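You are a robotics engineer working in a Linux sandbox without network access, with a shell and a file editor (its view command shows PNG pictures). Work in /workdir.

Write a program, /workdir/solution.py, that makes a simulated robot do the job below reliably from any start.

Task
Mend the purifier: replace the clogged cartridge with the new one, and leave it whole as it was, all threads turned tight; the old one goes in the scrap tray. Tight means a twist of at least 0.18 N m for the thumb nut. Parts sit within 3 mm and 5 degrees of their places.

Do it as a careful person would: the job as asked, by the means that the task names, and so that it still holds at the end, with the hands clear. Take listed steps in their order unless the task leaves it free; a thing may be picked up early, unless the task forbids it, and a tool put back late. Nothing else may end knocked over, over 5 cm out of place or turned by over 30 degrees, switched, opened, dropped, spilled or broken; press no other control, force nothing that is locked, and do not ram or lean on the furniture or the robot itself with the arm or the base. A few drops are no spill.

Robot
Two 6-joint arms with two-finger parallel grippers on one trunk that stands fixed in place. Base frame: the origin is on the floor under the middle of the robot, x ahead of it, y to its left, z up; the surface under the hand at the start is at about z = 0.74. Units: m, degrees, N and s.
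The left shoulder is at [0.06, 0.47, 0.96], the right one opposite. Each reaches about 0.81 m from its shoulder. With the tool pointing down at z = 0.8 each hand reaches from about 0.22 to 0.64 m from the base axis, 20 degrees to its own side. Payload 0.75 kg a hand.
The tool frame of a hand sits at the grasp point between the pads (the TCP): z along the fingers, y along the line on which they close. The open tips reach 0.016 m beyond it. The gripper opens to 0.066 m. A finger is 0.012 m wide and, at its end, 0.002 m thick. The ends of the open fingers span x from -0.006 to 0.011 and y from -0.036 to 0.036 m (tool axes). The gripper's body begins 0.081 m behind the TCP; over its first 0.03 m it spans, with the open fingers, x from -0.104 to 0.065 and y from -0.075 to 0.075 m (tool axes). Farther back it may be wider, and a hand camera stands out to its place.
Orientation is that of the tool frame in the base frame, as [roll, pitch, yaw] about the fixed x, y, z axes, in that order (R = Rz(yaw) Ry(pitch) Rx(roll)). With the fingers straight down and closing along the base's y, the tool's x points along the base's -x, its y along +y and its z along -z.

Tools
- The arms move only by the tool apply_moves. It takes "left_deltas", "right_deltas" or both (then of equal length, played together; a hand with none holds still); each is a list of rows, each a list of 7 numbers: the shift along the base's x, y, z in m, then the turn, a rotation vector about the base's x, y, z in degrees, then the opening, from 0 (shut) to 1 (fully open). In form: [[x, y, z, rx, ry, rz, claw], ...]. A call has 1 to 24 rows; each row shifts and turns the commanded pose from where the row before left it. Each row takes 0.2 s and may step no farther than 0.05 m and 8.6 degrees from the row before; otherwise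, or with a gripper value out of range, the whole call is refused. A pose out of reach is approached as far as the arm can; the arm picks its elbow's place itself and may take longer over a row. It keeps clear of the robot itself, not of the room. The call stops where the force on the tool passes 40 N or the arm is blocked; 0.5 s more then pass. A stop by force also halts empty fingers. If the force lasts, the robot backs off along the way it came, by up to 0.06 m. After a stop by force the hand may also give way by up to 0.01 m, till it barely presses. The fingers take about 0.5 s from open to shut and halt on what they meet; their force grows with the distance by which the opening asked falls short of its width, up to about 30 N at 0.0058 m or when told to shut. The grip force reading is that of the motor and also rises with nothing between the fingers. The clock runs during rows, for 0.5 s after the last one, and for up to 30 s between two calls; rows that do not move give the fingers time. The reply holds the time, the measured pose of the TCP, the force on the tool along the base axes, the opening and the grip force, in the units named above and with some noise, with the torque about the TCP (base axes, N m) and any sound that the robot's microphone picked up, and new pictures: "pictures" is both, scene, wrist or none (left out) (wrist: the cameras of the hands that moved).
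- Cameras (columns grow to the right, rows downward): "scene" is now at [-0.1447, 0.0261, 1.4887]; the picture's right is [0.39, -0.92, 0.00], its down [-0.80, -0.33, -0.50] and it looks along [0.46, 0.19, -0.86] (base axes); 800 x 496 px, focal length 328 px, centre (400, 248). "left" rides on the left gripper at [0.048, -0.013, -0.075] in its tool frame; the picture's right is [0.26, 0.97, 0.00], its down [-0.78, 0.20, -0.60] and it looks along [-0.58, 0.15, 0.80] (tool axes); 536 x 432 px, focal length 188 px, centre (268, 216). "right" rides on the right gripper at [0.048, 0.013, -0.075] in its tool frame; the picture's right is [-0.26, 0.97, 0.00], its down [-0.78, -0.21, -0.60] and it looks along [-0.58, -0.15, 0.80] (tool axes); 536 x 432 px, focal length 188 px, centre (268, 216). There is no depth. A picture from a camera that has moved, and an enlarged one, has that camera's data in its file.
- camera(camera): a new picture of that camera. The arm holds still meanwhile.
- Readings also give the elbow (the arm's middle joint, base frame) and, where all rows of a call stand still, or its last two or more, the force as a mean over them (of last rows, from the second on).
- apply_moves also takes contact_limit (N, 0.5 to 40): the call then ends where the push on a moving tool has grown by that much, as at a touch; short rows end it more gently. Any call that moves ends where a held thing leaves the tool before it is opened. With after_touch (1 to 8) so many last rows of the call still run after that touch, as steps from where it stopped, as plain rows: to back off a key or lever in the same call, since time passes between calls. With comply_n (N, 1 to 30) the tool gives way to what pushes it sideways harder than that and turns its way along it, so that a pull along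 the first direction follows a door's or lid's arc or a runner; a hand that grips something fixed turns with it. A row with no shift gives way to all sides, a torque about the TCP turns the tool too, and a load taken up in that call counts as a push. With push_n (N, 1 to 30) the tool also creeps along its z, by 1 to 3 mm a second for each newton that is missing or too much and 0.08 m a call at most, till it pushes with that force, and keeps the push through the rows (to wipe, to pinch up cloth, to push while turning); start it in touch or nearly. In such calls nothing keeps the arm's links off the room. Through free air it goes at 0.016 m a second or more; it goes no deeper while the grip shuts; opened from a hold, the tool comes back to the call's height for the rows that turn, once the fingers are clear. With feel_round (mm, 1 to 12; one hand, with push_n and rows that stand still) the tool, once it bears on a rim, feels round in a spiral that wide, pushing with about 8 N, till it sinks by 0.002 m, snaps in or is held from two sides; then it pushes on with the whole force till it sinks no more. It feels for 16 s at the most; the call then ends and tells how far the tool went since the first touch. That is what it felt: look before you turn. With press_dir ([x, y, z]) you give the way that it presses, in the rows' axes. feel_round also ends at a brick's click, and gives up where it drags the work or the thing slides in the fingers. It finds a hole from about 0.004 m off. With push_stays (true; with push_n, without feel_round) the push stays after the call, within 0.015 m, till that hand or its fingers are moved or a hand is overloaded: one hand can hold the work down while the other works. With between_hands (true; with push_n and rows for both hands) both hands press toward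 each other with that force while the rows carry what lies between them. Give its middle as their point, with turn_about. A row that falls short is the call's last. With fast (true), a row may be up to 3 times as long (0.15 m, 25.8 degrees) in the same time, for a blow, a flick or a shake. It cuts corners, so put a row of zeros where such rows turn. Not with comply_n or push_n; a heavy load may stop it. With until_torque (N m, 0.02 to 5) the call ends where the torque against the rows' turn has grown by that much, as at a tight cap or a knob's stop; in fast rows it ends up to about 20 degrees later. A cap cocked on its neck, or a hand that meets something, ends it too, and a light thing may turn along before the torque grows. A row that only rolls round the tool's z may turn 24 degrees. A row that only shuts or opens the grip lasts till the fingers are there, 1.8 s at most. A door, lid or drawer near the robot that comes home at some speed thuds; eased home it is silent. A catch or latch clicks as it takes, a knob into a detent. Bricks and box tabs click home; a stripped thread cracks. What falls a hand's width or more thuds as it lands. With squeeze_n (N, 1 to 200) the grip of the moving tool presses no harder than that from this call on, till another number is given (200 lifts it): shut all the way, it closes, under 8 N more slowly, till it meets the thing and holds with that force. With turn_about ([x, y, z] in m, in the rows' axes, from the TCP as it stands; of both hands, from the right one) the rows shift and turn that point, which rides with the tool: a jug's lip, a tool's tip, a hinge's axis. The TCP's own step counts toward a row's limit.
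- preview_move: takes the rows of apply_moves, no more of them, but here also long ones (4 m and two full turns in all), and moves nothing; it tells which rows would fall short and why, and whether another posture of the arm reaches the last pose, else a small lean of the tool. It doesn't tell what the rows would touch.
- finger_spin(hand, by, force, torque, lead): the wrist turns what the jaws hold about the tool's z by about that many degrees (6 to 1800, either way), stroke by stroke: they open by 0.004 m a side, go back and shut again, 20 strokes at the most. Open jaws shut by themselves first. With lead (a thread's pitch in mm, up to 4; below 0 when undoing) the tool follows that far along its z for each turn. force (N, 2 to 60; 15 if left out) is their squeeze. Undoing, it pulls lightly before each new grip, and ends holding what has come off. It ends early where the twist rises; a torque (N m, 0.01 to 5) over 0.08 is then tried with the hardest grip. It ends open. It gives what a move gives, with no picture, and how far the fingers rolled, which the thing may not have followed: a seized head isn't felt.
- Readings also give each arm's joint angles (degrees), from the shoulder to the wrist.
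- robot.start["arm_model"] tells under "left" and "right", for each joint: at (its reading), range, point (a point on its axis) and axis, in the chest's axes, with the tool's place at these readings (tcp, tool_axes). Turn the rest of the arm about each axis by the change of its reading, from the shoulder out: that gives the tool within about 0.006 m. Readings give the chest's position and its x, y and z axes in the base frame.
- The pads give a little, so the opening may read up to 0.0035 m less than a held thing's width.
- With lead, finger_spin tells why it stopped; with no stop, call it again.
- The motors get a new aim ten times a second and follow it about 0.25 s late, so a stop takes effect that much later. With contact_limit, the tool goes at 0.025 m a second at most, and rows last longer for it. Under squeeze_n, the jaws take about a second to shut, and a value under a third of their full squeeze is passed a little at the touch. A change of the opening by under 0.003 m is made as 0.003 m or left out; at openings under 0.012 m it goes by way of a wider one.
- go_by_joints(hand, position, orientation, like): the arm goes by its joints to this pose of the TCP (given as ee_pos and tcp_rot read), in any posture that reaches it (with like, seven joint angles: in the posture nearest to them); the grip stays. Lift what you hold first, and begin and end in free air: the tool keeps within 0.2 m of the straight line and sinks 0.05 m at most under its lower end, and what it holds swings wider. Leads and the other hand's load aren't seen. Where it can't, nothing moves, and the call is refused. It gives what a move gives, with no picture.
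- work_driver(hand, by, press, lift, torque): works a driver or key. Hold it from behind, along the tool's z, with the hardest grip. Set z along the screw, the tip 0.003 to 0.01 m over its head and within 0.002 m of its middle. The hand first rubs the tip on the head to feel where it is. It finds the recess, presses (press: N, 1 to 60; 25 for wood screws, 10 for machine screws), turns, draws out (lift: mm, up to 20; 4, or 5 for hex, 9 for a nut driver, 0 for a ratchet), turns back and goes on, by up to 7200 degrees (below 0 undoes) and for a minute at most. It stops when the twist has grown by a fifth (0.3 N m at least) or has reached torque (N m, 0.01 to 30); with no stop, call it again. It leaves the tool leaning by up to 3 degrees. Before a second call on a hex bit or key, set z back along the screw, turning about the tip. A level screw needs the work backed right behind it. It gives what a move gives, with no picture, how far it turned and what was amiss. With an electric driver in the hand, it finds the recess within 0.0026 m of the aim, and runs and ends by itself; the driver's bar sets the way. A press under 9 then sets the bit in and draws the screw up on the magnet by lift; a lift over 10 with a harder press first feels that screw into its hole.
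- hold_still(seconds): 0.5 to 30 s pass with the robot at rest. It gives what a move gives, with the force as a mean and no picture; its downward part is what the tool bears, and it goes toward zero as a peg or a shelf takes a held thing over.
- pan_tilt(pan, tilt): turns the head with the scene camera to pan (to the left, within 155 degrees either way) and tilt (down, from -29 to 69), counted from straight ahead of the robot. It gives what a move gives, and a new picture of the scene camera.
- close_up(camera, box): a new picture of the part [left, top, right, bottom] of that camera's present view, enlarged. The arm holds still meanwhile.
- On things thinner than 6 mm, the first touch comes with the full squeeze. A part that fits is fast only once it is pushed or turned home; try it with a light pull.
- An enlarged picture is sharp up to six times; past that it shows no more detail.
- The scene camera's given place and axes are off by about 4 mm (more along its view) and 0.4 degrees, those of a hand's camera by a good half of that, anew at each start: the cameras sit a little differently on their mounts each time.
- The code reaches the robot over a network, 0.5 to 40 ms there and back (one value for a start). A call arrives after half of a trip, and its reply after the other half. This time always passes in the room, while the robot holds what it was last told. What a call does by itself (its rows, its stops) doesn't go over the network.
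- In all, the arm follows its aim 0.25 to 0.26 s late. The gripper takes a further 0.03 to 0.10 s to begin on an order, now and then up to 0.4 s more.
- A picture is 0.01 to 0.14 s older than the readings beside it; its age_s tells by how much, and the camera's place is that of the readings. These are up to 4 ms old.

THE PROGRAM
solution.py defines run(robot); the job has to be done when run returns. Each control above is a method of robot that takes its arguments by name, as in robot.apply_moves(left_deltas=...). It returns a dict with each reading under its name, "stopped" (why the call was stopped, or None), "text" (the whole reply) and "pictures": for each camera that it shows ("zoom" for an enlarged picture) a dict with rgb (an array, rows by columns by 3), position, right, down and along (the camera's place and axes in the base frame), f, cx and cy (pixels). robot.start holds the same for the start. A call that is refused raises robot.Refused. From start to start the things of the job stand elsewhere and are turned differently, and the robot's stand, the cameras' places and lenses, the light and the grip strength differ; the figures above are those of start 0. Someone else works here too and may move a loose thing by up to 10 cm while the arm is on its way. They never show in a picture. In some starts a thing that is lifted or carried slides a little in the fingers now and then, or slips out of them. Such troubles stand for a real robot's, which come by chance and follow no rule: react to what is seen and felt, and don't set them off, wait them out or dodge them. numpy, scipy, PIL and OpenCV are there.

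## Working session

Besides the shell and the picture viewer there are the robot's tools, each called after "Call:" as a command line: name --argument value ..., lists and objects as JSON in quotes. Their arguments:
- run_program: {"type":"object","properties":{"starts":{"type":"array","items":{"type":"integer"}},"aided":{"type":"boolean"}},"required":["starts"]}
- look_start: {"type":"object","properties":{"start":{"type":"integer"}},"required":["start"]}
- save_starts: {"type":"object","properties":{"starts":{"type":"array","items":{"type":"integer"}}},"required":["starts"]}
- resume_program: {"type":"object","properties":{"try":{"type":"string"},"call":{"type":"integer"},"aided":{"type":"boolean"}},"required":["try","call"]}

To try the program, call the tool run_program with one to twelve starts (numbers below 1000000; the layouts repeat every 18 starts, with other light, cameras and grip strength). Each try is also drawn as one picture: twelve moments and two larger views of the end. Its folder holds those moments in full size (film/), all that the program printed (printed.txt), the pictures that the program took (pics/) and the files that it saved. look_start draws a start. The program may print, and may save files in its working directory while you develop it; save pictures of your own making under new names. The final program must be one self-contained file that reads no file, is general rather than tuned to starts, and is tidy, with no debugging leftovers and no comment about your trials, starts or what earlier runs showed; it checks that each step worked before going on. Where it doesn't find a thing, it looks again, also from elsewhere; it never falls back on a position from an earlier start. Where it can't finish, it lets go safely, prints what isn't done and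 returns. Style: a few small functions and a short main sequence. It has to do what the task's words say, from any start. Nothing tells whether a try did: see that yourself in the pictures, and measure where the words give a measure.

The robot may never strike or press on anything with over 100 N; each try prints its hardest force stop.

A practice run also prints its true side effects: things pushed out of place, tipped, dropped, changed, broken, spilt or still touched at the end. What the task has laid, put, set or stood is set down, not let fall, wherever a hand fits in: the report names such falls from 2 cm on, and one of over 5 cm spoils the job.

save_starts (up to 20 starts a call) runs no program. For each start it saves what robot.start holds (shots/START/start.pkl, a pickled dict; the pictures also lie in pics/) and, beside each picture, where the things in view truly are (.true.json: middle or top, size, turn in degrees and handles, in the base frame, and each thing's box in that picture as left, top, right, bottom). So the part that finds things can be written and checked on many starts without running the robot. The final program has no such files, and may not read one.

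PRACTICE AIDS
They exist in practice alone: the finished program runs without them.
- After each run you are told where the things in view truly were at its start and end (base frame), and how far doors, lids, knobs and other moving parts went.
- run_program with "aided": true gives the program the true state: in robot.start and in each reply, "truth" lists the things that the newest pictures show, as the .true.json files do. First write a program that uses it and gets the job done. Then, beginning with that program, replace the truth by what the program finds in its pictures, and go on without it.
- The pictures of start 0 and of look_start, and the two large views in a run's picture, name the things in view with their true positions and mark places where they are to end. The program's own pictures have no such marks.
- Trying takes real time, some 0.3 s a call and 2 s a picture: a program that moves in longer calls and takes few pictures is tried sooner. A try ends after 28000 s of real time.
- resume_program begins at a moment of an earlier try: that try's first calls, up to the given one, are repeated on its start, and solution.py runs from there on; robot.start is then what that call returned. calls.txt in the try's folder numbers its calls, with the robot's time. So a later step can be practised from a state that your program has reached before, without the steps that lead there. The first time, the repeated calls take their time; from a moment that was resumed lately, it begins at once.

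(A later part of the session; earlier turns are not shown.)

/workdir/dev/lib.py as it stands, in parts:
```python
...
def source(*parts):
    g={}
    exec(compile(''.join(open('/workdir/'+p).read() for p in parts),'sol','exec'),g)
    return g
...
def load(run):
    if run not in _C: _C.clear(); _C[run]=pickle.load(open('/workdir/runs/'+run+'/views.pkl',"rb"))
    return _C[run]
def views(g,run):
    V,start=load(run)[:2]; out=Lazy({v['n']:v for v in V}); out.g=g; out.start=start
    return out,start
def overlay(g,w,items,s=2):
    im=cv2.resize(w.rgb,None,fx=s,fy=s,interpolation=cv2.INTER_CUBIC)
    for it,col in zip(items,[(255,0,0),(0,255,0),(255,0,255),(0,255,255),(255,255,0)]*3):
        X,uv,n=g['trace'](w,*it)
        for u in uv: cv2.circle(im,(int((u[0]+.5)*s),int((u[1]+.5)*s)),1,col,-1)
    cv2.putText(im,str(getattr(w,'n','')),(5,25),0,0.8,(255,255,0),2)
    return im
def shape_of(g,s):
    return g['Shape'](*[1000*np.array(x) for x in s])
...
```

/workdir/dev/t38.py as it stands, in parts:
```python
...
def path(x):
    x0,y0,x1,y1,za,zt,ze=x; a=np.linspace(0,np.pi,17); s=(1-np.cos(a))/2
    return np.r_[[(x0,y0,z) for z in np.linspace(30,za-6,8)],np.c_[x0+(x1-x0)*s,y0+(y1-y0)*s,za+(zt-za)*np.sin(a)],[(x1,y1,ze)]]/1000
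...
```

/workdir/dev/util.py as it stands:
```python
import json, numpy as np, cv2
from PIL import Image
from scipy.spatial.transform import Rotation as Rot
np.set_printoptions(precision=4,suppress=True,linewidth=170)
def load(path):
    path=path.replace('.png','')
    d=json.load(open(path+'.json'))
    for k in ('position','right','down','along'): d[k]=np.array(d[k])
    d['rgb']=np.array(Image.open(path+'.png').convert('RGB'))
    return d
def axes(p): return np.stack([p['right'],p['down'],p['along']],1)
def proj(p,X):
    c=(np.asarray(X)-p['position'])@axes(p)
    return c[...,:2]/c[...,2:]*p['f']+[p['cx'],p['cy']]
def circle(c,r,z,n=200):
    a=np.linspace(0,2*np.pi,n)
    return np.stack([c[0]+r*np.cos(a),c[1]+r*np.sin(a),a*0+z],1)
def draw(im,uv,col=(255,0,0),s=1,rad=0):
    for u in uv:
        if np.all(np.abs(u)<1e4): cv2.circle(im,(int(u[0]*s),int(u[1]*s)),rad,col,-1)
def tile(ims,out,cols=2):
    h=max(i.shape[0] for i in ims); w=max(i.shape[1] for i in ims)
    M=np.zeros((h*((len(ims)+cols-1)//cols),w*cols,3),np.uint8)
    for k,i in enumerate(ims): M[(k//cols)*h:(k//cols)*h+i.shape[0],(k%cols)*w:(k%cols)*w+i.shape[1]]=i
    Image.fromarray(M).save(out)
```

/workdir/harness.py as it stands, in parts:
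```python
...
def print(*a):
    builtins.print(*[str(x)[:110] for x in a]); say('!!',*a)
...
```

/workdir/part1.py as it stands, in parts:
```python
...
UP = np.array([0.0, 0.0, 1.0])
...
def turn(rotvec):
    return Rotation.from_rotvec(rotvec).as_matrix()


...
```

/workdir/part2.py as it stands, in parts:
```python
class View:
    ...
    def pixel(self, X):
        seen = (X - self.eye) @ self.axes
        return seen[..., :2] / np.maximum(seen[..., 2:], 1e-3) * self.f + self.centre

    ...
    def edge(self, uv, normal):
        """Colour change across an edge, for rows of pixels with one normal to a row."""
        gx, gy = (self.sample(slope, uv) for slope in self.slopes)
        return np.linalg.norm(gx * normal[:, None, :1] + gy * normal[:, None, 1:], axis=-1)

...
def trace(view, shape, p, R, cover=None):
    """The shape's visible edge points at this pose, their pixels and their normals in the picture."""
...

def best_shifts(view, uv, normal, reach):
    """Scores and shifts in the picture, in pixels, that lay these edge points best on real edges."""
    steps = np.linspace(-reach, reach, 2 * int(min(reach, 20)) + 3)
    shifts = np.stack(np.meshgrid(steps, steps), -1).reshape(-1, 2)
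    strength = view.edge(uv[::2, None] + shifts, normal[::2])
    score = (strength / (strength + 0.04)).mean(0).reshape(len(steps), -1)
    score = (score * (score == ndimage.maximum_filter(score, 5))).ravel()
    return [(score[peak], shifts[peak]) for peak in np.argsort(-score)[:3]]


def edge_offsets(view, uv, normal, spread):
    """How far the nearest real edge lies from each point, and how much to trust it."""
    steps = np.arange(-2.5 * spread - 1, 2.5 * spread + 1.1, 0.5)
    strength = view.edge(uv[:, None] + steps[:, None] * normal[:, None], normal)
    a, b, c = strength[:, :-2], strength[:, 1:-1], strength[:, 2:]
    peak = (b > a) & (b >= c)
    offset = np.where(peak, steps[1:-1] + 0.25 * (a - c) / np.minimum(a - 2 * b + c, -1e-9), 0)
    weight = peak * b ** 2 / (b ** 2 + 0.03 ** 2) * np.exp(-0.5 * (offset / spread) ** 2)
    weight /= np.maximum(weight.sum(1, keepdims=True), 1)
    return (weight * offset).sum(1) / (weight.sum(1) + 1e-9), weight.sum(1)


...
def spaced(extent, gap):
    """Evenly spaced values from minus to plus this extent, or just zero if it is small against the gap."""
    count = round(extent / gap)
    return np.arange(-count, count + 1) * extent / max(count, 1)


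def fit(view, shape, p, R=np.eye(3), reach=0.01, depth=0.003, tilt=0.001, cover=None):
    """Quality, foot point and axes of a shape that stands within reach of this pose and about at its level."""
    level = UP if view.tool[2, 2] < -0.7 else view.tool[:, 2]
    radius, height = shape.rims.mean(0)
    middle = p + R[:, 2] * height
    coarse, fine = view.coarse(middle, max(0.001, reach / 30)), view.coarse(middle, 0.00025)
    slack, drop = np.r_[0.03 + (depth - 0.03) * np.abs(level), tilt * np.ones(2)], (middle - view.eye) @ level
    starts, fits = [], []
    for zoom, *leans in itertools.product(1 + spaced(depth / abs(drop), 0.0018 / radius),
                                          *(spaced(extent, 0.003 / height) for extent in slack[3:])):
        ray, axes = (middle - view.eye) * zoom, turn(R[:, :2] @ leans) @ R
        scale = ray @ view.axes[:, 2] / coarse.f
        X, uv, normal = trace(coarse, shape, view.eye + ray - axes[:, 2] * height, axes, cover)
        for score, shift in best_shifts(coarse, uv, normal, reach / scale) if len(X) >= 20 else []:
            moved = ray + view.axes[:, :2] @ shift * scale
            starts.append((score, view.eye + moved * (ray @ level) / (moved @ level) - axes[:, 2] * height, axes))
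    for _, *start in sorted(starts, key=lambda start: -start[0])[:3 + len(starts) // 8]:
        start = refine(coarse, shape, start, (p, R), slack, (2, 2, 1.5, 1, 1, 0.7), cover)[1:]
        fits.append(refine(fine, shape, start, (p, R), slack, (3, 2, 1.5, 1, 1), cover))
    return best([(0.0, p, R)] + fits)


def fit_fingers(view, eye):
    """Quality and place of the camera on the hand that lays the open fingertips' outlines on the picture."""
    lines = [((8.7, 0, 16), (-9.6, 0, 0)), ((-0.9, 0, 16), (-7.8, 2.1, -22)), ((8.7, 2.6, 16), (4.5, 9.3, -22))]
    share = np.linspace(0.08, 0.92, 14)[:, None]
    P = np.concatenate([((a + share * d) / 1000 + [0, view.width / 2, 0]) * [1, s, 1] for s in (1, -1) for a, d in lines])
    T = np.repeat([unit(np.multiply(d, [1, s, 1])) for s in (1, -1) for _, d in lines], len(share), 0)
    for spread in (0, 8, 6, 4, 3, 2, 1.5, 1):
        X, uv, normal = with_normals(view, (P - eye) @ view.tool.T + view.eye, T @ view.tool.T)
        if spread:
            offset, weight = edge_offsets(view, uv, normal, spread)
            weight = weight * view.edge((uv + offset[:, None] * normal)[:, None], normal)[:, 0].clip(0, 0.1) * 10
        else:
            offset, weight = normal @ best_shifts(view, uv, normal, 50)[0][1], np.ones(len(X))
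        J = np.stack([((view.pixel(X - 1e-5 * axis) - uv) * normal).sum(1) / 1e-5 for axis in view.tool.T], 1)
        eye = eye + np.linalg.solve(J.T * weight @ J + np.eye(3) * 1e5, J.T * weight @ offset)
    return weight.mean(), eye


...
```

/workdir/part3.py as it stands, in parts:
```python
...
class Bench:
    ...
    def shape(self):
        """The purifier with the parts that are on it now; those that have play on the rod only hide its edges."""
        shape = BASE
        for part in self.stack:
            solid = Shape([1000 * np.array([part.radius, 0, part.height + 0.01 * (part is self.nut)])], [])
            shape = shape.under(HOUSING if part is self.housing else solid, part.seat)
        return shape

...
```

```bash
cd /workdir && grep -n 'fit@\(4[0-9]\|5[0-9]\|6[0-9]\)' runs/018_start119/out.txt; grep -B12 '#53 ' runs/018_start119/out.txt | cut -c1-200; cat dev/fo.py; cd dev; python fo.py 018_start119 2 1 51 64
```

```text
76:      fit@48 q=0.64 moved=[0.8, 0.2, -0.0] at=[344.1, 21.4, 1.4] axis=[-0.4, -1.4, 1000.0]
78:      fit@49 q=0.61 moved=[-1.6, -0.0, -0.5] at=[342.5, 21.2, 133.9] axis=[0.1, -0.1, 1000.0]
98:      fit@64 q=0.34 moved=[-10.7, -9.0, 0.2] at=[333.3, 12.2, 1.5] axis=[0.2, -0.4, 1000.0]
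   #45 t=51.7 l p=[341.0, 19.9, 153.2] F=[0.8, -0.3, 1.8] Mz=0.03 j4=61.3 j7=157.8 w=0.0433 {'squeeze_n': 200}    
   #46 camera 
STROKE ["first", 1, [0.0, 0.0, 0.0, 2.0, -44.0], 0.0262, 0.0262, [10.6, 5.8], 881.0, [-0.1, 0.2, -1.5]]
> grip_nut  
   #47 t=55.2 l p=[344.8, 21.9, 150.5] F=[2.8, -1.8, 4.1] Mz=0.05 j4=61.5 j7=-157.2 w=0.043     
   #48 close_up 
      fit@48 q=0.64 moved=[0.8, 0.2, -0.0] at=[344.1, 21.4, 1.4] axis=[-0.4, -1.4, 1000.0]
   #49 close_up 
      fit@49 q=0.61 moved=[-1.6, -0.0, -0.5] at=[342.5, 21.2, 133.9] axis=[0.1, -0.1, 1000.0]
   #50 t=56.7 l p=[344.1, 21.9, 156.0] F=[3.8, -6.7, 0.2] Mz=0.01 j4=61.5 j7=-160.8 w=0.0433     
   #51 t=57.6 l p=[343.7, 22.2, 157.2] F=[-1.3, 3.2, -1.6] Mz=-0.04 j4=61.3 j7=-160.9 w=0.0433     
   #52 t=58.6 l p=[344.0, 21.7, 158.0] F=[-1.1, 2.1, -2.3] Mz=0.0 j4=61.2 j7=-160.9 w=0.0433     
   #53 t=59.5 l p=[345.1, 20.1, 158.1] F=[2.7, -5.3, 0.3] Mz=-0.02 j4=61.2 j7=-160.9 w=0.0433     
# fo.py RUN COLS SCALE n... : overlay the logged fits
from lib import *
g=source('part1.py','part2.py'); run=sys.argv[1]
W,start=views(g,run); F=fits(run); ims=[]
for n in map(int,sys.argv[4:]):
    fs=sorted([f for f in F if f['n']==n],key=lambda f:-f['out'][0])[:2]
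    ims.append(overlay(g,W[n],[(shape_of(g,f['shape']),f['out'][1],f['out'][2]) for f in fs],float(sys.argv[3])))
tile(ims,'/workdir/pics/a.png',int(sys.argv[2]))Traceback (most recent call last):
  File "/workdir/dev/fo.py", line 7, in <module>
    ims.append(overlay(g,W[n],[(shape_of(g,f['shape']),f['out'][1],f['out'][2]) for f in fs],float(sys.argv[3])))
                         ~^^^
  File "/workdir/dev/lib.py", line 13, in __getitem__
    v=dict.__getitem__(s,n); g=s.g
KeyError: 51
```

```bash
cd /workdir/dev; python fo.py 018_start119 2 1 48 49 64
```

```text
(no output)
```

View /workdir/pics/a.png

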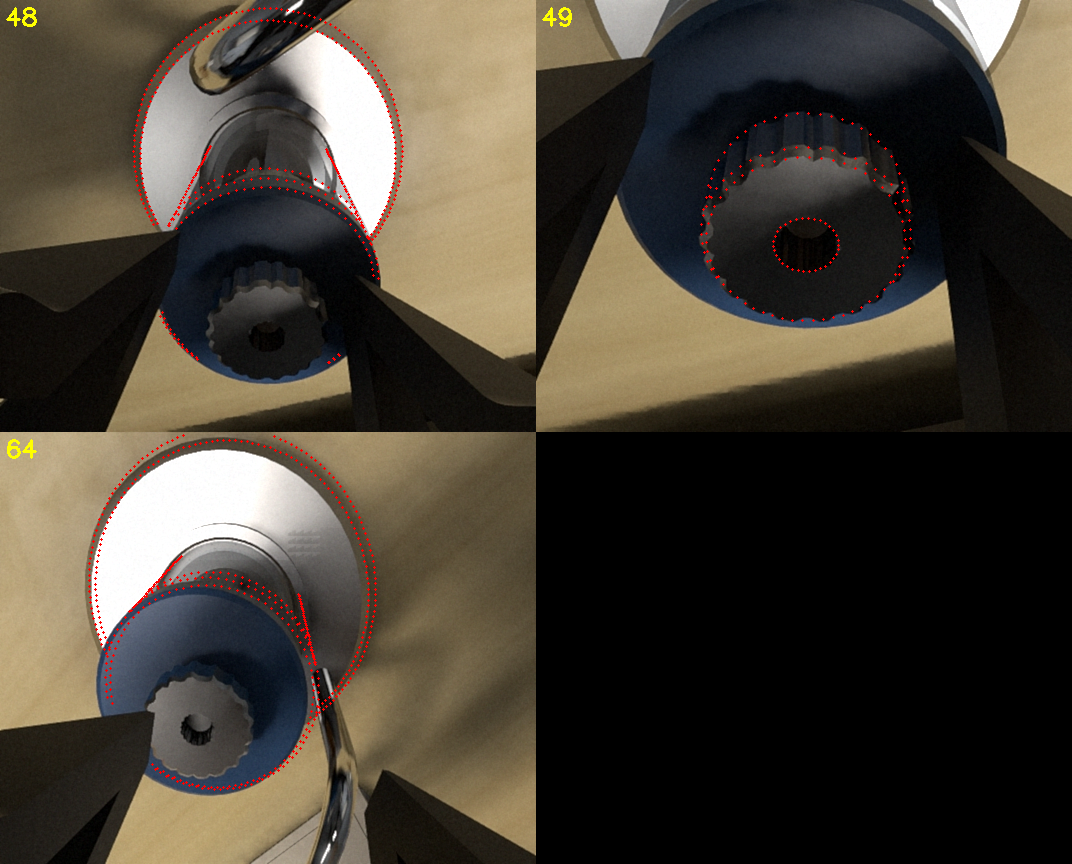

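```bash
cd /workdir && cat dev/lib.py dev/ed.py; cp part2.py dev/part2_v5.py; python - <<'E'
import sys; sys.path.insert(0,'dev')
s=open('part2.py').read()
old=s[s.index('def best_shifts'):s.index('def edge_offsets')]
new='''def best_shifts(view, X, normal, plane, reach):
    """Scores and shifts along the two axes of this plane that lay these edge points best on real edges."""
    pixels = reach * view.f / ((X.mean(0) - view.eye) @ view.axes[:, 2])
    steps = np.linspace(-reach, reach, 2 * int(min(abs(pixels), 20)) + 3)
    shifts = np.stack(np.meshgrid(steps, steps), -1).reshape(-1, 2) @ plane.T
    strength = view.edge(view.pixel(X[::2, None] + shifts), normal[::2])
    score = (strength / (strength + 0.04)).mean(0).reshape(len(steps), -1)
    score = (score * (score == ndimage.maximum_filter(score, 5))).ravel()
    return [(score[peak], shifts[peak]) for peak in np.argsort(-score)[:3]]


'''
s=s.replace(old,new)
old=s[s.index('    level = UP if view.tool'):s.index('    for _, *start in sorted')]
new='''    frame = np.eye(3) if view.tool[2, 2] < -0.7 else view.tool
    radius, height = shape.rims.mean(0)
    middle, level = p + R[:, 2] * height, frame[:, 2]
    coarse, fine = view.coarse(middle, max(0.001, reach / 30)), view.coarse(middle, 0.00025)
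    slack, drop = np.r_[0.03 + (depth - 0.03) * np.abs(level), tilt * np.ones(2)], (middle - view.eye) @ level
    starts, fits = [], []
    for zoom, *leans in itertools.product(1 + spaced(depth / abs(drop), 0.0018 / radius),
                                          *(spaced(extent, 0.003 / height) for extent in slack[3:])):
        axes = turn(R[:, :2] @ leans) @ R
        foot = view.eye + (middle - view.eye) * zoom - axes[:, 2] * height
        X, _, normal = trace(coarse, shape, foot, axes, cover)
        if len(X) >= 20:
            starts += [(score, foot + way, axes) for score, way in best_shifts(coarse, X, normal, frame[:, :2], reach)]
'''
s=s.replace(old,new)
s=s.replace('''            offset, weight = normal @ best_shifts(view, uv, normal, 50)[0][1], np.ones(len(X))
''','''            way = best_shifts(view, X, normal, view.axes[:, :2], 0.008)[0][1]
            offset, weight = ((view.pixel(X + way) - uv) * normal).sum(1), np.ones(len(X))
''')
open('part2.py','w').write(s)
E
python - <<'E'
import pickle,numpy as np
V,start,tape,F=pickle.load(open('/workdir/runs/018_start119/views.pkl','rb'))
for v in V[:3]: print(v['n'],v['pic']['f'],v['pic']['rgb'].shape, 50/v['pic']['f']*0.1)
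E
```

```text
import sys, pickle, numpy as np, cv2
sys.path.insert(0,'/workdir/dev')
from util import tile
np.set_printoptions(precision=4,suppress=True,linewidth=170)
def source(*parts):
    g={}
    exec(compile(''.join(open('/workdir/'+p).read() for p in parts),'sol','exec'),g)
    return g
class Fake:
    def __init__(s,start): s.start=start
class Lazy(dict):
    def __getitem__(s,n):
        v=dict.__getitem__(s,n); g=s.g
        a=g['Arm'](Fake(s.start),v['side']); a.offsets=v['offsets']; a.eye=v['eye']; a.read=v['read']; a.width=v['width']
        w=g['View'](a,v['pic']); w.truth=v['truth']; w.n=v['n']; return w
_C={}
def load(run):
    if run not in _C: _C.clear(); _C[run]=pickle.load(open('/workdir/runs/'+run+'/views.pkl',"rb"))
    return _C[run]
def views(g,run):
    V,start=load(run)[:2]; out=Lazy({v['n']:v for v in V}); out.g=g; out.start=start
    return out,start
def overlay(g,w,items,s=2):
    im=cv2.resize(w.rgb,None,fx=s,fy=s,interpolation=cv2.INTER_CUBIC)
    for it,col in zip(items,[(255,0,0),(0,255,0),(255,0,255),(0,255,255),(255,255,0)]*3):
        X,uv,n=g['trace'](w,*it)
        for u in uv: cv2.circle(im,(int((u[0]+.5)*s),int((u[1]+.5)*s)),1,col,-1)
    cv2.putText(im,str(getattr(w,'n','')),(5,25),0,0.8,(255,255,0),2)
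    return im
def shape_of(g,s):
    return g['Shape'](*[1000*np.array(x) for x in s])
def fits(run):
    return load(run)[3]
def shrunk(g,w,k):
    import copy
    v=copy.copy(w); v.rgb=cv2.resize(w.rgb,None,fx=1/k,fy=1/k,interpolation=cv2.INTER_AREA); v.f=w.f/k; v.centre=(w.centre+.5)/k-.5
    v.log=np.log(cv2.GaussianBlur(v.rgb.astype(np.float32),(0,0),1.0)+15); v.slopes=[cv2.Sobel(v.log,-1,*o)/8 for o in ((1,0),(0,1))]
    return v
def sub(path, old, new, n=1):
    s=open(path).read(); assert s.count(old)==n,(path,old[:60],s.count(old)); open(path,'w').write(s.replace(old,new))
def cut(path, start, end, new):
    s=open(path).read(); a=s.index(start); b=s.index(end,a) if end else len(s); open(path,'w').write(s[:a]+new+s[b:])
6 488.8 (432, 536, 3) 0.010229132569558102
8 491.1 (432, 536, 3) 0.010181225819588679
11 187.8 (432, 536, 3) 0.026624068157614485
```

```bash
cd /workdir && sed -i 's/view.axes\[:, :2\], 0.008)/view.axes[:, :2], 0.009)/' part2.py && cat > dev/t40.py <<'E'
# regression of fit(): old (dev/part2_v5) against new, plain and with perturbed guesses
from lib import *
import time
old=source('part1.py','dev/part2_v5.py'); new=source('part1.py','part2.py'); rng=np.random.default_rng(0)
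for run in sys.argv[1:]:
    W0,_=views(old,run); W1,_=views(new,run); F=fits(run); bad=[]; pert=[0,0,0]; T=[0,0]; n=0
    for f in F:
        if f['out'][0]<0.5: continue
        def go(g,W,d):
            cover=f['cover'] and (shape_of(g,f['cover'][0]),*f['cover'][1:])
            return g['fit'](W[f['n']],shape_of(g,f['shape']),f['p'] if d is None else f['out'][1]+d,f['R'],*f['args'],cover)
        t=time.time(); q,p,R=go(new,W1,None); T[1]+=time.time()-t; n+=1
        h=f['shape'][1][:,1].mean(); top=lambda p,R:p+R[:,2]*h
        e=np.linalg.norm(top(p,R)-top(*f['out'][1:]))
        if e>0.0007: bad.append((f['n'],round(f['out'][0],2),round(q,2),round(e*1000,1),f['args'][:2]))
        if f['args'][0]==0.025 and W1[f['n']].tool[2,2]<-.7:
            a=rng.uniform(0,6.3); d=np.array([np.cos(a),np.sin(a),0])*0.02; pert[2]+=1
            for i,(g,W) in enumerate(((old,W0),(new,W1))):
                q,p,R=go(g,W,d); pert[i]+=np.linalg.norm(top(p,R)-top(*f['out'][1:]))>0.0015
    print(run,n,'fits; time',round(T[1]),'perturbed fails old/new/of',pert,bad,flush=True)
E
cd dev; nproc; (timeout 550 python t40.py 014_start120 014_start123 014_start127 > ../pics/r1.txt 2>&1 &) ; timeout 550 python t40.py 014_start121 014_start124 014_start134; cat ../pics/r1.txt
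python - <<'E'
from lib import *
new=source('part1.py','part2.py'); run='018_start119'; W,_=views(new,run); f=[f for f in fits(run) if f['n']==64][0]
print(new['fit'](W[64],shape_of(new,f['shape']),f['p'],f['R'],*f['args'])[:2],f['p'])
E
```

```text
2
014_start121 134 fits; time 13 perturbed fails old/new/of [np.int64(2), np.int64(0), 22] [(15, np.float64(0.87), np.float64(0.87), np.float64(23.7), (0.06, 0.02)), (15, np.float64(0.86), np.float64(0.72), np.float64(17.2), (0.015, 0.01)), (15, np.float64(0.87), np.float64(0.87), np.float64(22.6), (0.06, 0.02)), (15, np.float64(0.86), np.float64(0.73), np.float64(16.5), (0.015, 0.01)), (18, np.float64(0.84), np.float64(0.84), np.float64(2.1), (0.06, 0.02)), (18, np.float64(0.85), np.float64(0.85), np.float64(2.0), (0.015, 0.01)), (15, np.float64(0.87), np.float64(0.87), np.float64(24.4), (0.06, 0.02)), (15, np.float64(0.86), np.float64(0.72), np.float64(18.1), (0.015, 0.01)), (18, np.float64(0.84), np.float64(0.84), np.float64(0.9), (0.06, 0.02)), (18, np.float64(0.86), np.float64(0.85), np.float64(1.0), (0.015, 0.01)), (21, np.float64(0.75), np.float64(0.75), np.float64(2.2), (0.06, 0.02)), (21, np.float64(0.87), np.float64(0.87), np.float64(2.2), (0.015, 0.01)), (28, np.float64(0.78), np.float64(0.78), np.float64(15.8), (0.06, 0.02)), (28, np.float64(0.85), np.float64(0.76), np.float64(12.4), (0.015, 0.01)), (28, np.float64(0.78), np.float64(0.78), np.float64(16.8), (0.06, 0.02)), (28, np.float64(0.85), np.float64(0.77), np.float64(13.3), (0.015, 0.01)), (31, np.float64(0.8), np.float64(0.79), np.float64(1.7), (0.06, 0.02)), (31, np.float64(0.83), np.float64(0.82), np.float64(1.7), (0.015, 0.01)), (28, np.float64(0.78), np.float64(0.78), np.float64(16.3), (0.06, 0.02)), (28, np.float64(0.85), np.float64(0.78), np.float64(12.8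), (0.015, 0.01)), (31, np.float64(0.8), np.float64(0.79), np.float64(1.5), (0.06, 0.02)), (31, np.float64(0.82), np.float64(0.82), np.float64(1.6), (0.015, 0.01)), (516, np.float64(0.53), np.float64(0.52), np.float64(1.3), (0.006, 0.003))]
014_start124 149 fits; time 15 perturbed fails old/new/of [np.int64(4), np.int64(0), 22] [(15, np.float64(0.81), np.float64(0.81), np.float64(8.6), (0.06, 0.02)), (15, np.float64(0.84), np.float64(0.83), np.float64(7.1), (0.015, 0.01)), (15, np.float64(0.81), np.float64(0.81), np.float64(8.7), (0.06, 0.02)), (15, np.float64(0.84), np.float64(0.83), np.float64(6.9), (0.015, 0.01)), (15, np.float64(0.81), np.float64(0.81), np.float64(8.8), (0.06, 0.02)), (15, np.float64(0.83), np.float64(0.83), np.float64(7.2), (0.015, 0.01)), (21, np.float64(0.81), np.float64(0.81), np.float64(1.3), (0.06, 0.02)), (28, np.float64(0.72), np.float64(0.72), np.float64(17.9), (0.06, 0.02)), (28, np.float64(0.85), np.float64(0.74), np.float64(13.7), (0.015, 0.01)), (28, np.float64(0.72), np.float64(0.73), np.float64(19.2), (0.06, 0.02)), (28, np.float64(0.86), np.float64(0.76), np.float64(15.1), (0.015, 0.01)), (31, np.float64(0.72), np.float64(0.72), np.float64(1.6), (0.06, 0.02)), (31, np.float64(0.81), np.float64(0.8), np.float64(1.7), (0.015, 0.01)), (28, np.float64(0.72), np.float64(0.72), np.float64(20.6), (0.06, 0.02)), (28, np.float64(0.86), np.float64(0.74), np.float64(16.4), (0.015, 0.01)), (31, np.float64(0.72), np.float64(0.73), np.float64(3.9), (0.06, 0.02)), (31, np.float64(0.8), np.float64(0.8), np.float64(4.0), (0.015, 0.01)), (34, np.float64(0.77), np.float64(0.77), np.float64(2.1), (0.06, 0.02)), (34, np.float64(0.83), np.float64(0.83), np.float64(2.1), (0.015, 0.01)), (67, np.float64(0.69), np.float64(0.56), np.float64(3.9), (0.03, 0.02)),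 (81, np.float64(0.59), np.float64(0.61), np.float64(3.7), (0.03, 0.02)), (96, np.float64(0.66), np.float64(0.58), np.float64(0.9), (0.006, 0.004)), (298, np.float64(0.7), np.float64(0.64), np.float64(1.0), (0.008, 0.005)), (676, np.float64(0.5), np.float64(0.54), np.float64(1.5), (0.004, 0.003))]
014_start134 143 fits; time 13 perturbed fails old/new/of [np.int64(5), np.int64(0), 23] [(15, np.float64(0.85), np.float64(0.84), np.float64(34.5), (0.06, 0.02)), (15, np.float64(0.89), np.float64(0.37), np.float64(25.1), (0.015, 0.01)), (15, np.float64(0.85), np.float64(0.83), np.float64(34.6), (0.06, 0.02)), (15, np.float64(0.89), np.float64(0.37), np.float64(25.3), (0.015, 0.01)), (18, np.float64(0.84), np.float64(0.84), np.float64(0.9), (0.06, 0.02)), (18, np.float64(0.86), np.float64(0.86), np.float64(0.8), (0.015, 0.01)), (15, np.float64(0.85), np.float64(0.84), np.float64(34.0), (0.06, 0.02)), (15, np.float64(0.89), np.float64(0.38), np.float64(24.8), (0.015, 0.01)), (18, np.float64(0.84), np.float64(0.84), np.float64(1.3), (0.06, 0.02)), (18, np.float64(0.86), np.float64(0.86), np.float64(1.1), (0.015, 0.01)), (21, np.float64(0.86), np.float64(0.86), np.float64(0.7), (0.06, 0.02)), (28, np.float64(0.81), np.float64(0.8), np.float64(36.1), (0.06, 0.02)), (28, np.float64(0.82), np.float64(0.29), np.float64(15.6), (0.015, 0.01)), (28, np.float64(0.81), np.float64(0.8), np.float64(34.1), (0.06, 0.02)), (28, np.float64(0.81), np.float64(0.26), np.float64(18.0), (0.015, 0.01)), (31, np.float64(0.84), np.float64(0.83), np.float64(3.2), (0.06, 0.02)), (31, np.float64(0.87), np.float64(0.87), np.float64(3.1), (0.015, 0.01)), (28, np.float64(0.81), np.float64(0.8), np.float64(35.6), (0.06, 0.02)), (28, np.float64(0.81), np.float64(0.25), np.float64(12.9), (0.015, 0.01)), (31, np.float64(0.83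), np.float64(0.83), np.float64(1.9), (0.06, 0.02)), (31, np.float64(0.87), np.float64(0.87), np.float64(1.7), (0.015, 0.01)), (34, np.float64(0.84), np.float64(0.83), np.float64(1.4), (0.06, 0.02)), (34, np.float64(0.83), np.float64(0.82), np.float64(1.5), (0.015, 0.01)), (89, np.float64(0.53), np.float64(0.46), np.float64(1.1), (0.008, 0.005)), (91, np.float64(0.59), np.float64(0.41), np.float64(2.9), (0.005, 0.003)), (302, np.float64(0.78), np.float64(0.71), np.float64(0.7), (0.008, 0.005))]
014_start120 135 fits; time 13 perturbed fails old/new/of [np.int64(2), np.int64(0), 23] [(15, np.float64(0.79), np.float64(0.71), np.float64(29.5), (0.06, 0.02)), (15, np.float64(0.85), np.float64(0.29), np.float64(20.6), (0.015, 0.01)), (15, np.float64(0.79), np.float64(0.7), np.float64(31.8), (0.06, 0.02)), (15, np.float64(0.84), np.float64(0.32), np.float64(27.8), (0.015, 0.01)), (18, np.float64(0.79), np.float64(0.79), np.float64(3.4), (0.06, 0.02)), (18, np.float64(0.83), np.float64(0.83), np.float64(3.4), (0.015, 0.01)), (15, np.float64(0.78), np.float64(0.71), np.float64(33.6), (0.06, 0.02)), (15, np.float64(0.85), np.float64(0.29), np.float64(22.1), (0.015, 0.01)), (18, np.float64(0.79), np.float64(0.79), np.float64(3.5), (0.06, 0.02)), (18, np.float64(0.82), np.float64(0.83), np.float64(3.4), (0.015, 0.01)), (21, np.float64(0.75), np.float64(0.75), np.float64(3.3), (0.06, 0.02)), (21, np.float64(0.84), np.float64(0.84), np.float64(3.3), (0.015, 0.01)), (28, np.float64(0.82), np.float64(0.82), np.float64(23.4), (0.06, 0.02)), (28, np.float64(0.84), np.float64(0.71), np.float64(17.4), (0.015, 0.01)), (28, np.float64(0.83), np.float64(0.82), np.float64(24.4), (0.06, 0.02)), (28, np.float64(0.84), np.float64(0.71), np.float64(18.4), (0.015, 0.01)), (31, np.float64(0.82), np.float64(0.82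), np.float64(1.3), (0.06, 0.02)), (31, np.float64(0.84), np.float64(0.84), np.float64(1.2), (0.015, 0.01)), (28, np.float64(0.83), np.float64(0.82), np.float64(24.5), (0.06, 0.02)), (28, np.float64(0.84), np.float64(0.69), np.float64(18.3), (0.015, 0.01)), (31, np.float64(0.82), np.float64(0.82), np.float64(2.6), (0.06, 0.02)), (31, np.float64(0.84), np.float64(0.84), np.float64(2.5), (0.015, 0.01))]
014_start123 141 fits; time 14 perturbed fails old/new/of [np.int64(2), np.int64(0), 22] [(15, np.float64(0.8), np.float64(0.82), np.float64(7.1), (0.06, 0.02)), (15, np.float64(0.88), np.float64(0.87), np.float64(5.5), (0.015, 0.01)), (15, np.float64(0.82), np.float64(0.81), np.float64(10.8), (0.06, 0.02)), (15, np.float64(0.88), np.float64(0.87), np.float64(8.9), (0.015, 0.01)), (18, np.float64(0.86), np.float64(0.86), np.float64(3.5), (0.06, 0.02)), (18, np.float64(0.89), np.float64(0.89), np.float64(3.4), (0.015, 0.01)), (15, np.float64(0.82), np.float64(0.8), np.float64(10.3), (0.06, 0.02)), (15, np.float64(0.88), np.float64(0.87), np.float64(8.5), (0.015, 0.01)), (18, np.float64(0.86), np.float64(0.86), np.float64(3.6), (0.06, 0.02)), (18, np.float64(0.89), np.float64(0.89), np.float64(3.5), (0.015, 0.01)), (28, np.float64(0.8), np.float64(0.81), np.float64(27.9), (0.06, 0.02)), (28, np.float64(0.86), np.float64(0.37), np.float64(21.5), (0.015, 0.01)), (28, np.float64(0.81), np.float64(0.81), np.float64(29.1), (0.06, 0.02)), (28, np.float64(0.87), np.float64(0.38), np.float64(23.1), (0.015, 0.01)), (31, np.float64(0.79), np.float64(0.78), np.float64(1.8), (0.06, 0.02)), (31, np.float64(0.85), np.float64(0.86), np.float64(2.0), (0.015, 0.01)), (28, np.float64(0.8), np.float64(0.81), np.float64(27.7), (0.06, 0.02)), (28, np.float64(0.86), np.float64(0.66), np.float64(20.9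), (0.015, 0.01)), (31, np.float64(0.78), np.float64(0.78), np.float64(0.8), (0.06, 0.02)), (31, np.float64(0.86), np.float64(0.86), np.float64(0.7), (0.015, 0.01)), (34, np.float64(0.82), np.float64(0.83), np.float64(0.9), (0.06, 0.02)), (34, np.float64(0.84), np.float64(0.84), np.float64(1.0), (0.015, 0.01)), (171, np.float64(0.53), np.float64(0.72), np.float64(0.7), (0.008, 0.002)), (183, np.float64(0.56), np.float64(0.67), np.float64(0.9), (0.008, 0.002)), (579, np.float64(0.55), np.float64(0.44), np.float64(2.3), (0.006, 0.003)), (613, np.float64(0.62), np.float64(0.75), np.float64(0.8), (0.008, 0.002))]
014_start127 144 fits; time 13 perturbed fails old/new/of [np.int64(3), np.int64(1), 25] [(15, np.float64(0.81), np.float64(0.8), np.float64(26.4), (0.06, 0.02)), (15, np.float64(0.85), np.float64(0.65), np.float64(19.9), (0.015, 0.01)), (15, np.float64(0.8), np.float64(0.81), np.float64(24.0), (0.06, 0.02)), (15, np.float64(0.84), np.float64(0.65), np.float64(17.6), (0.015, 0.01)), (18, np.float64(0.83), np.float64(0.82), np.float64(2.0), (0.06, 0.02)), (18, np.float64(0.83), np.float64(0.83), np.float64(1.9), (0.015, 0.01)), (15, np.float64(0.81), np.float64(0.8), np.float64(23.4), (0.06, 0.02)), (15, np.float64(0.84), np.float64(0.64), np.float64(16.9), (0.015, 0.01)), (18, np.float64(0.82), np.float64(0.82), np.float64(1.5), (0.06, 0.02)), (18, np.float64(0.84), np.float64(0.83), np.float64(1.5), (0.015, 0.01)), (21, np.float64(0.78), np.float64(0.77), np.float64(0.9), (0.06, 0.02)), (21, np.float64(0.87), np.float64(0.86), np.float64(0.9), (0.015, 0.01)), (28, np.float64(0.86), np.float64(0.86), np.float64(15.8), (0.06, 0.02)), (28, np.float64(0.86), np.float64(0.78), np.float64(11.6), (0.015, 0.01)), (28, np.float64(0.86), np.float64(0.86), np.float64(15.5), (0.06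, 0.02)), (28, np.float64(0.87), np.float64(0.79), np.float64(11.6), (0.015, 0.01)), (31, np.float64(0.82), np.float64(0.81), np.float64(2.3), (0.06, 0.02)), (31, np.float64(0.86), np.float64(0.86), np.float64(2.3), (0.015, 0.01)), (28, np.float64(0.86), np.float64(0.86), np.float64(16.3), (0.06, 0.02)), (28, np.float64(0.87), np.float64(0.79), np.float64(12.4), (0.015, 0.01)), (31, np.float64(0.82), np.float64(0.81), np.float64(1.5), (0.06, 0.02)), (31, np.float64(0.87), np.float64(0.86), np.float64(1.6), (0.015, 0.01)), (34, np.float64(0.86), np.float64(0.86), np.float64(0.9), (0.06, 0.02)), (34, np.float64(0.86), np.float64(0.86), np.float64(0.8), (0.015, 0.01)), (50, np.float64(0.56), np.float64(0.5), np.float64(44.2), (0.025, 0.005)), (83, np.float64(0.71), np.float64(0.66), np.float64(0.8), (0.03, 0.02)), (562, np.float64(0.57), np.float64(0.46), np.float64(1.7), (0.006, 0.003))]
(np.float64(0.7591186179244441), array([0.3337, 0.0085, 0.7411])) [0.344  0.0212 0.7414]
```

```bash
cd /workdir && sed -i 's/    starts, fits = \[\], \[\]/    starts, fits = [(1.0, p, R)], []/; s/\[:3 + len(starts) \/\/ 8\]/[:5 + len(starts) \/\/ 8]/' part2.py && sed -i "s/if f\['out'\]\[0\]<0.5: continue/if f['out'][0]<0.42 or f['n']<36: continue/; s/bad.append((f\['n'\],round(f\['out'\]\[0\],2),round(q,2),round(e\*1000,1),f\['args'\]\[:2\]))/bad.append('%d:%.2f>%.2f,%.1fmm,r%g'%(f['n'],f['out'][0],q,e*1000,f['args'][0]))/" dev/t40.py; cd dev; (timeout 550 python t40.py 014_start120 014_start123 014_start127 014_start122 014_start125 014_start128 > ../pics/r1.txt 2>&1 &) ; timeout 550 python t40.py 014_start121 014_start124 014_start134 014_start130 014_start135 014_start137; sleep 20; cat ../pics/r1.txt
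```

```text
014_start121 96 fits; time 10 perturbed fails old/new/of [np.int64(3), np.int64(1), 22] ['52:0.42>0.39,4.5mm,r0.025', '111:0.64>0.74,0.9mm,r0.008', '562:0.56>0.69,1.0mm,r0.008']
014_start124 112 fits; time 11 perturbed fails old/new/of [np.int64(6), np.int64(1), 23] ['50:0.43>0.44,2.2mm,r0.025', '67:0.69>0.56,3.9mm,r0.03', '81:0.59>0.61,3.7mm,r0.03', '96:0.66>0.58,0.9mm,r0.006', '298:0.70>0.65,0.8mm,r0.008', '663:0.51>0.54,0.8mm,r0.004', '676:0.50>0.54,1.5mm,r0.004']
014_start134 105 fits; time 12 perturbed fails old/new/of [np.int64(4), np.int64(1), 23] ['51:0.49>0.48,5.2mm,r0.025', '89:0.53>0.46,1.1mm,r0.008', '91:0.59>0.43,2.1mm,r0.005', '302:0.78>0.71,0.7mm,r0.008']
014_start130 112 fits; time 13 perturbed fails old/new/of [np.int64(8), np.int64(1), 26] ['50:0.46>0.50,8.0mm,r0.025', '80:0.69>0.72,0.8mm,r0.03', '114:0.50>0.58,1.8mm,r0.004', '123:0.49>0.56,2.5mm,r0.004', '133:0.48>0.55,4.4mm,r0.004', '153:0.51>0.56,1.9mm,r0.004', '173:0.56>0.59,0.7mm,r0.004', '182:0.50>0.57,1.2mm,r0.004', '312:0.67>0.69,1.2mm,r0.03']
014_start135 115 fits; time 14 perturbed fails old/new/of [np.int64(6), np.int64(2), 33] ['51:0.44>0.43,4.4mm,r0.025', '146:0.56>0.58,0.9mm,r0.004', '802:0.53>0.64,1.9mm,r0.004', '815:0.43>0.57,3.5mm,r0.004']
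014_start137 41 fits; time 6 perturbed fails old/new/of [np.int64(4), np.int64(1), 11] []
014_start120 100 fits; time 10 perturbed fails old/new/of [np.int64(4), np.int64(4), 26] ['50:0.45>0.47,1.6mm,r0.025', '50:0.44>0.44,6.1mm,r0.025']
014_start123 103 fits; time 11 perturbed fails old/new/of [np.int64(5), np.int64(0), 22] ['58:0.45>0.54,3.9mm,r0.025', '171:0.53>0.72,0.7mm,r0.008', '183:0.56>0.67,0.9mm,r0.008', '613:0.62>0.75,0.8mm,r0.008', '642:0.62>0.63,0.8mm,r0.008']
014_start127 110 fits; time 13 perturbed fails old/new/of [np.int64(9), np.int64(6), 29] ['50:0.56>0.50,44.2mm,r0.025', '50:0.42>0.43,3.3mm,r0.025', '52:0.49>0.47,2.4mm,r0.025', '52:0.46>0.49,8.7mm,r0.025', '52:0.44>0.50,2.7mm,r0.025', '52:0.44>0.41,4.2mm,r0.025', '83:0.71>0.66,0.8mm,r0.03', '119:0.51>0.59,0.8mm,r0.004']
014_start122 107 fits; time 14 perturbed fails old/new/of [np.int64(17), np.int64(16), 37] ['52:0.63>0.64,1.9mm,r0.025', '52:0.48>0.54,5.0mm,r0.025', '52:0.60>0.61,5.3mm,r0.025', '52:0.63>0.60,9.0mm,r0.025', '52:0.67>0.64,9.9mm,r0.025', '52:0.51>0.57,15.0mm,r0.025', '53:0.64>0.65,2.1mm,r0.025', '53:0.52>0.63,6.7mm,r0.025', '53:0.60>0.58,4.7mm,r0.025', '53:0.53>0.50,5.0mm,r0.025', '53:0.64>0.63,7.8mm,r0.025', '53:0.76>0.74,5.3mm,r0.025', '53:0.63>0.62,10.8mm,r0.025', '58:0.42>0.44,6.7mm,r0.025', '58:0.42>0.44,4.4mm,r0.025', '66:0.43>0.56,1.4mm,r0.004', '568:0.55>0.58,1.1mm,r0.004', '581:0.42>0.59,1.6mm,r0.004']
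014_start125 104 fits; time 13 perturbed fails old/new/of [np.int64(9), np.int64(6), 28] ['54:0.53>0.52,4.3mm,r0.025', '54:0.46>0.48,15.1mm,r0.025', '54:0.44>0.44,4.1mm,r0.025', '54:0.48>0.47,9.5mm,r0.025', '54:0.53>0.56,3.0mm,r0.025', '642:0.55>0.57,2.3mm,r0.004']
014_start128 99 fits; time 11 perturbed fails old/new/of [np.int64(8), np.int64(5), 29] ['52:0.42>0.43,38.1mm,r0.025', '53:0.46>0.43,1.5mm,r0.025', '55:0.42>0.42,1.3mm,r0.025', '55:0.45>0.45,1.2mm,r0.025', '58:0.46>0.49,10.3mm,r0.025', '58:0.47>0.47,2.4mm,r0.025', '139:0.48>0.61,1.2mm,r0.004', '612:0.51>0.56,0.9mm,r0.004']
```

```bash
cd /workdir/dev && cat > t41.py <<'E'
# overlay old (red) and new (green) results of logged fits: RUN:n ...
from lib import *
g=source('part1.py','part2.py'); ims=[]
for a in sys.argv[1:]:
    run,n=a.split(':'); n=int(n); W,_=views(g,run); f=max([f for f in fits(run) if f['n']==n],key=lambda f:f['out'][0]); s=shape_of(g,f['shape'])
    cover=f['cover'] and (shape_of(g,f['cover'][0]),*f['cover'][1:]); q,p,R=g['fit'](W[n],s,f['p'],f['R'],*f['args'],cover)
    print(a,f['args'],round(f['out'][0],2),round(q,2),(p-f['out'][1])*1000,R[:,2],f['out'][2][:,2])
    ims.append(overlay(g,W[n],[(s,*f['out'][1:]),(s,p,R)],1.2))
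tile(ims,'/workdir/pics/a.png',2)
E
python t41.py 014_start124:67 014_start134:91 014_start122:53 014_start134:89
```

```text
014_start124:67 (0.03, 0.02, 0.05) 0.69 0.56 [-0.2556 -3.8038  0.3624] [ 0.0129 -0.9999  0.0105] [ 0.006  -0.9999 -0.0108]
014_start134:91 (0.005, 0.003, 0.05) 0.59 0.43 [ 2.26   -0.8161 -2.8739] [-0.0265  0.9986  0.0463] [0.0124 0.9999 0.0051]
014_start122:53 (0.025, 0.005, (0.2, 0.003)) 0.76 0.74 [ 3.6717  0.3081 -1.8033] [-0.5942  0.8043  0.0012] [-0.6344  0.773  -0.0007]
014_start134:89 (0.008, 0.005, 0.05) 0.53 0.46 [ 2.0532 -0.1738 -0.5761] [-0.0471  0.9978  0.0468] [-0.0122  0.9992  0.0389]
```

View /workdir/pics/a.png

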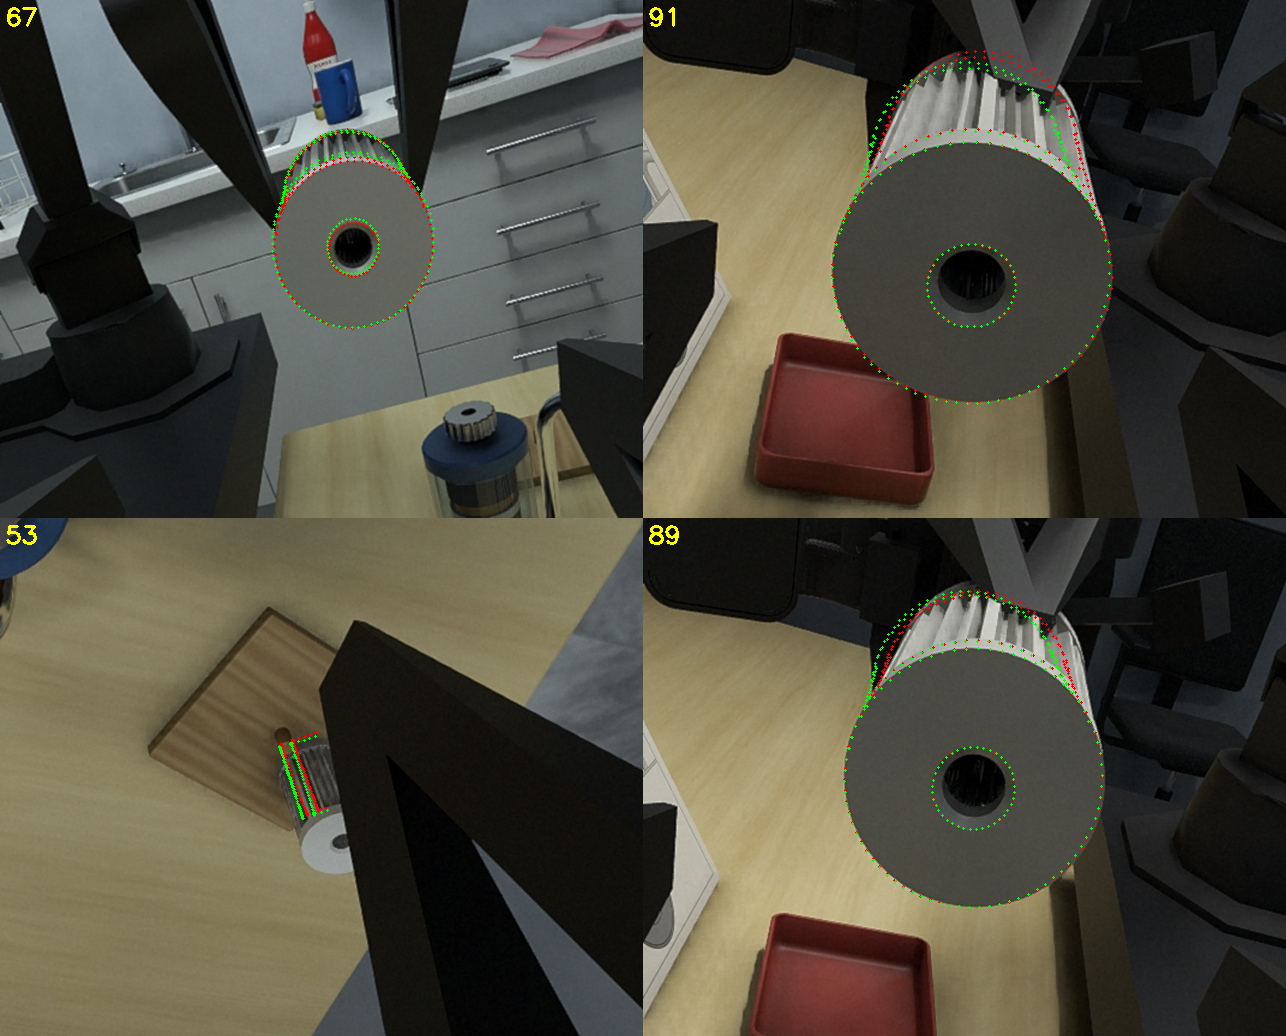

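```bash
cd /workdir && sed -i 's/spaced(extent, 0.003 \/ height)/spaced(extent, 0.002 \/ height)/' part2.py && sed -i "s/if f\['out'\]\[0\]<0.42 or f\['n'\]<36: continue/if f['out'][0]<0.42 or f['n']<60: continue/" dev/t40.py; cd dev; (timeout 550 python t40.py 014_start120 014_start123 014_start127 014_start122 014_start125 014_start128 > ../pics/r1.txt 2>&1 &) ; timeout 550 python t40.py 014_start121 014_start124 014_start134 014_start130 014_start135 014_start137; sleep 20; cat ../pics/r1.txt
```

```text
014_start121 90 fits; time 10 perturbed fails old/new/of [np.int64(4), np.int64(0), 19] ['111:0.64>0.74,0.9mm,r0.008', '246:0.65>0.72,1.0mm,r0.03', '248:0.66>0.72,1.3mm,r0.008', '250:0.64>0.73,1.0mm,r0.005', '562:0.56>0.69,1.0mm,r0.008']
014_start124 106 fits; time 13 perturbed fails old/new/of [np.int64(3), np.int64(0), 20] ['81:0.59>0.67,1.9mm,r0.03', '96:0.66>0.58,0.9mm,r0.006', '300:0.63>0.73,1.2mm,r0.005', '663:0.51>0.54,0.8mm,r0.004', '676:0.50>0.54,1.5mm,r0.004']
014_start134 101 fits; time 14 perturbed fails old/new/of [np.int64(5), np.int64(0), 21] ['87:0.63>0.69,2.8mm,r0.03', '89:0.53>0.69,3.0mm,r0.008', '91:0.59>0.69,1.1mm,r0.005']
014_start130 106 fits; time 14 perturbed fails old/new/of [np.int64(6), np.int64(0), 23] ['114:0.50>0.58,1.8mm,r0.004', '123:0.49>0.56,2.5mm,r0.004', '133:0.48>0.55,4.4mm,r0.004', '153:0.51>0.56,1.9mm,r0.004', '173:0.56>0.59,0.7mm,r0.004', '182:0.50>0.57,1.2mm,r0.004', '312:0.67>0.74,1.7mm,r0.03', '314:0.59>0.62,0.8mm,r0.008', '316:0.67>0.72,1.0mm,r0.005']
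014_start135 108 fits; time 15 perturbed fails old/new/of [np.int64(10), np.int64(0), 29] ['67:0.66>0.69,1.0mm,r0.03', '146:0.56>0.58,0.9mm,r0.004', '802:0.53>0.64,1.9mm,r0.004', '815:0.43>0.57,3.5mm,r0.004']
014_start137 34 fits; time 7 perturbed fails old/new/of [np.int64(2), np.int64(0), 8] []
014_start120 90 fits; time 11 perturbed fails old/new/of [np.int64(5), np.int64(0), 20] ['238:0.68>0.70,0.7mm,r0.03']
014_start123 99 fits; time 13 perturbed fails old/new/of [np.int64(5), np.int64(0), 20] ['171:0.53>0.72,0.7mm,r0.008', '183:0.56>0.67,0.9mm,r0.008', '613:0.62>0.75,0.8mm,r0.008', '642:0.62>0.63,0.8mm,r0.008']
014_start127 99 fits; time 13 perturbed fails old/new/of [np.int64(7), np.int64(0), 21] ['119:0.51>0.59,0.8mm,r0.004']
014_start122 87 fits; time 10 perturbed fails old/new/of [np.int64(3), np.int64(0), 19] ['66:0.43>0.56,1.4mm,r0.004', '245:0.70>0.76,1.1mm,r0.03', '247:0.65>0.73,0.9mm,r0.008', '249:0.62>0.70,1.0mm,r0.005', '568:0.55>0.58,1.1mm,r0.004', '581:0.42>0.59,1.6mm,r0.004']
014_start125 95 fits; time 13 perturbed fails old/new/of [np.int64(4), np.int64(0), 21] ['642:0.55>0.57,2.3mm,r0.004']
014_start128 90 fits; time 11 perturbed fails old/new/of [np.int64(4), np.int64(0), 22] ['139:0.48>0.61,1.2mm,r0.004', '612:0.51>0.56,0.9mm,r0.004']
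```

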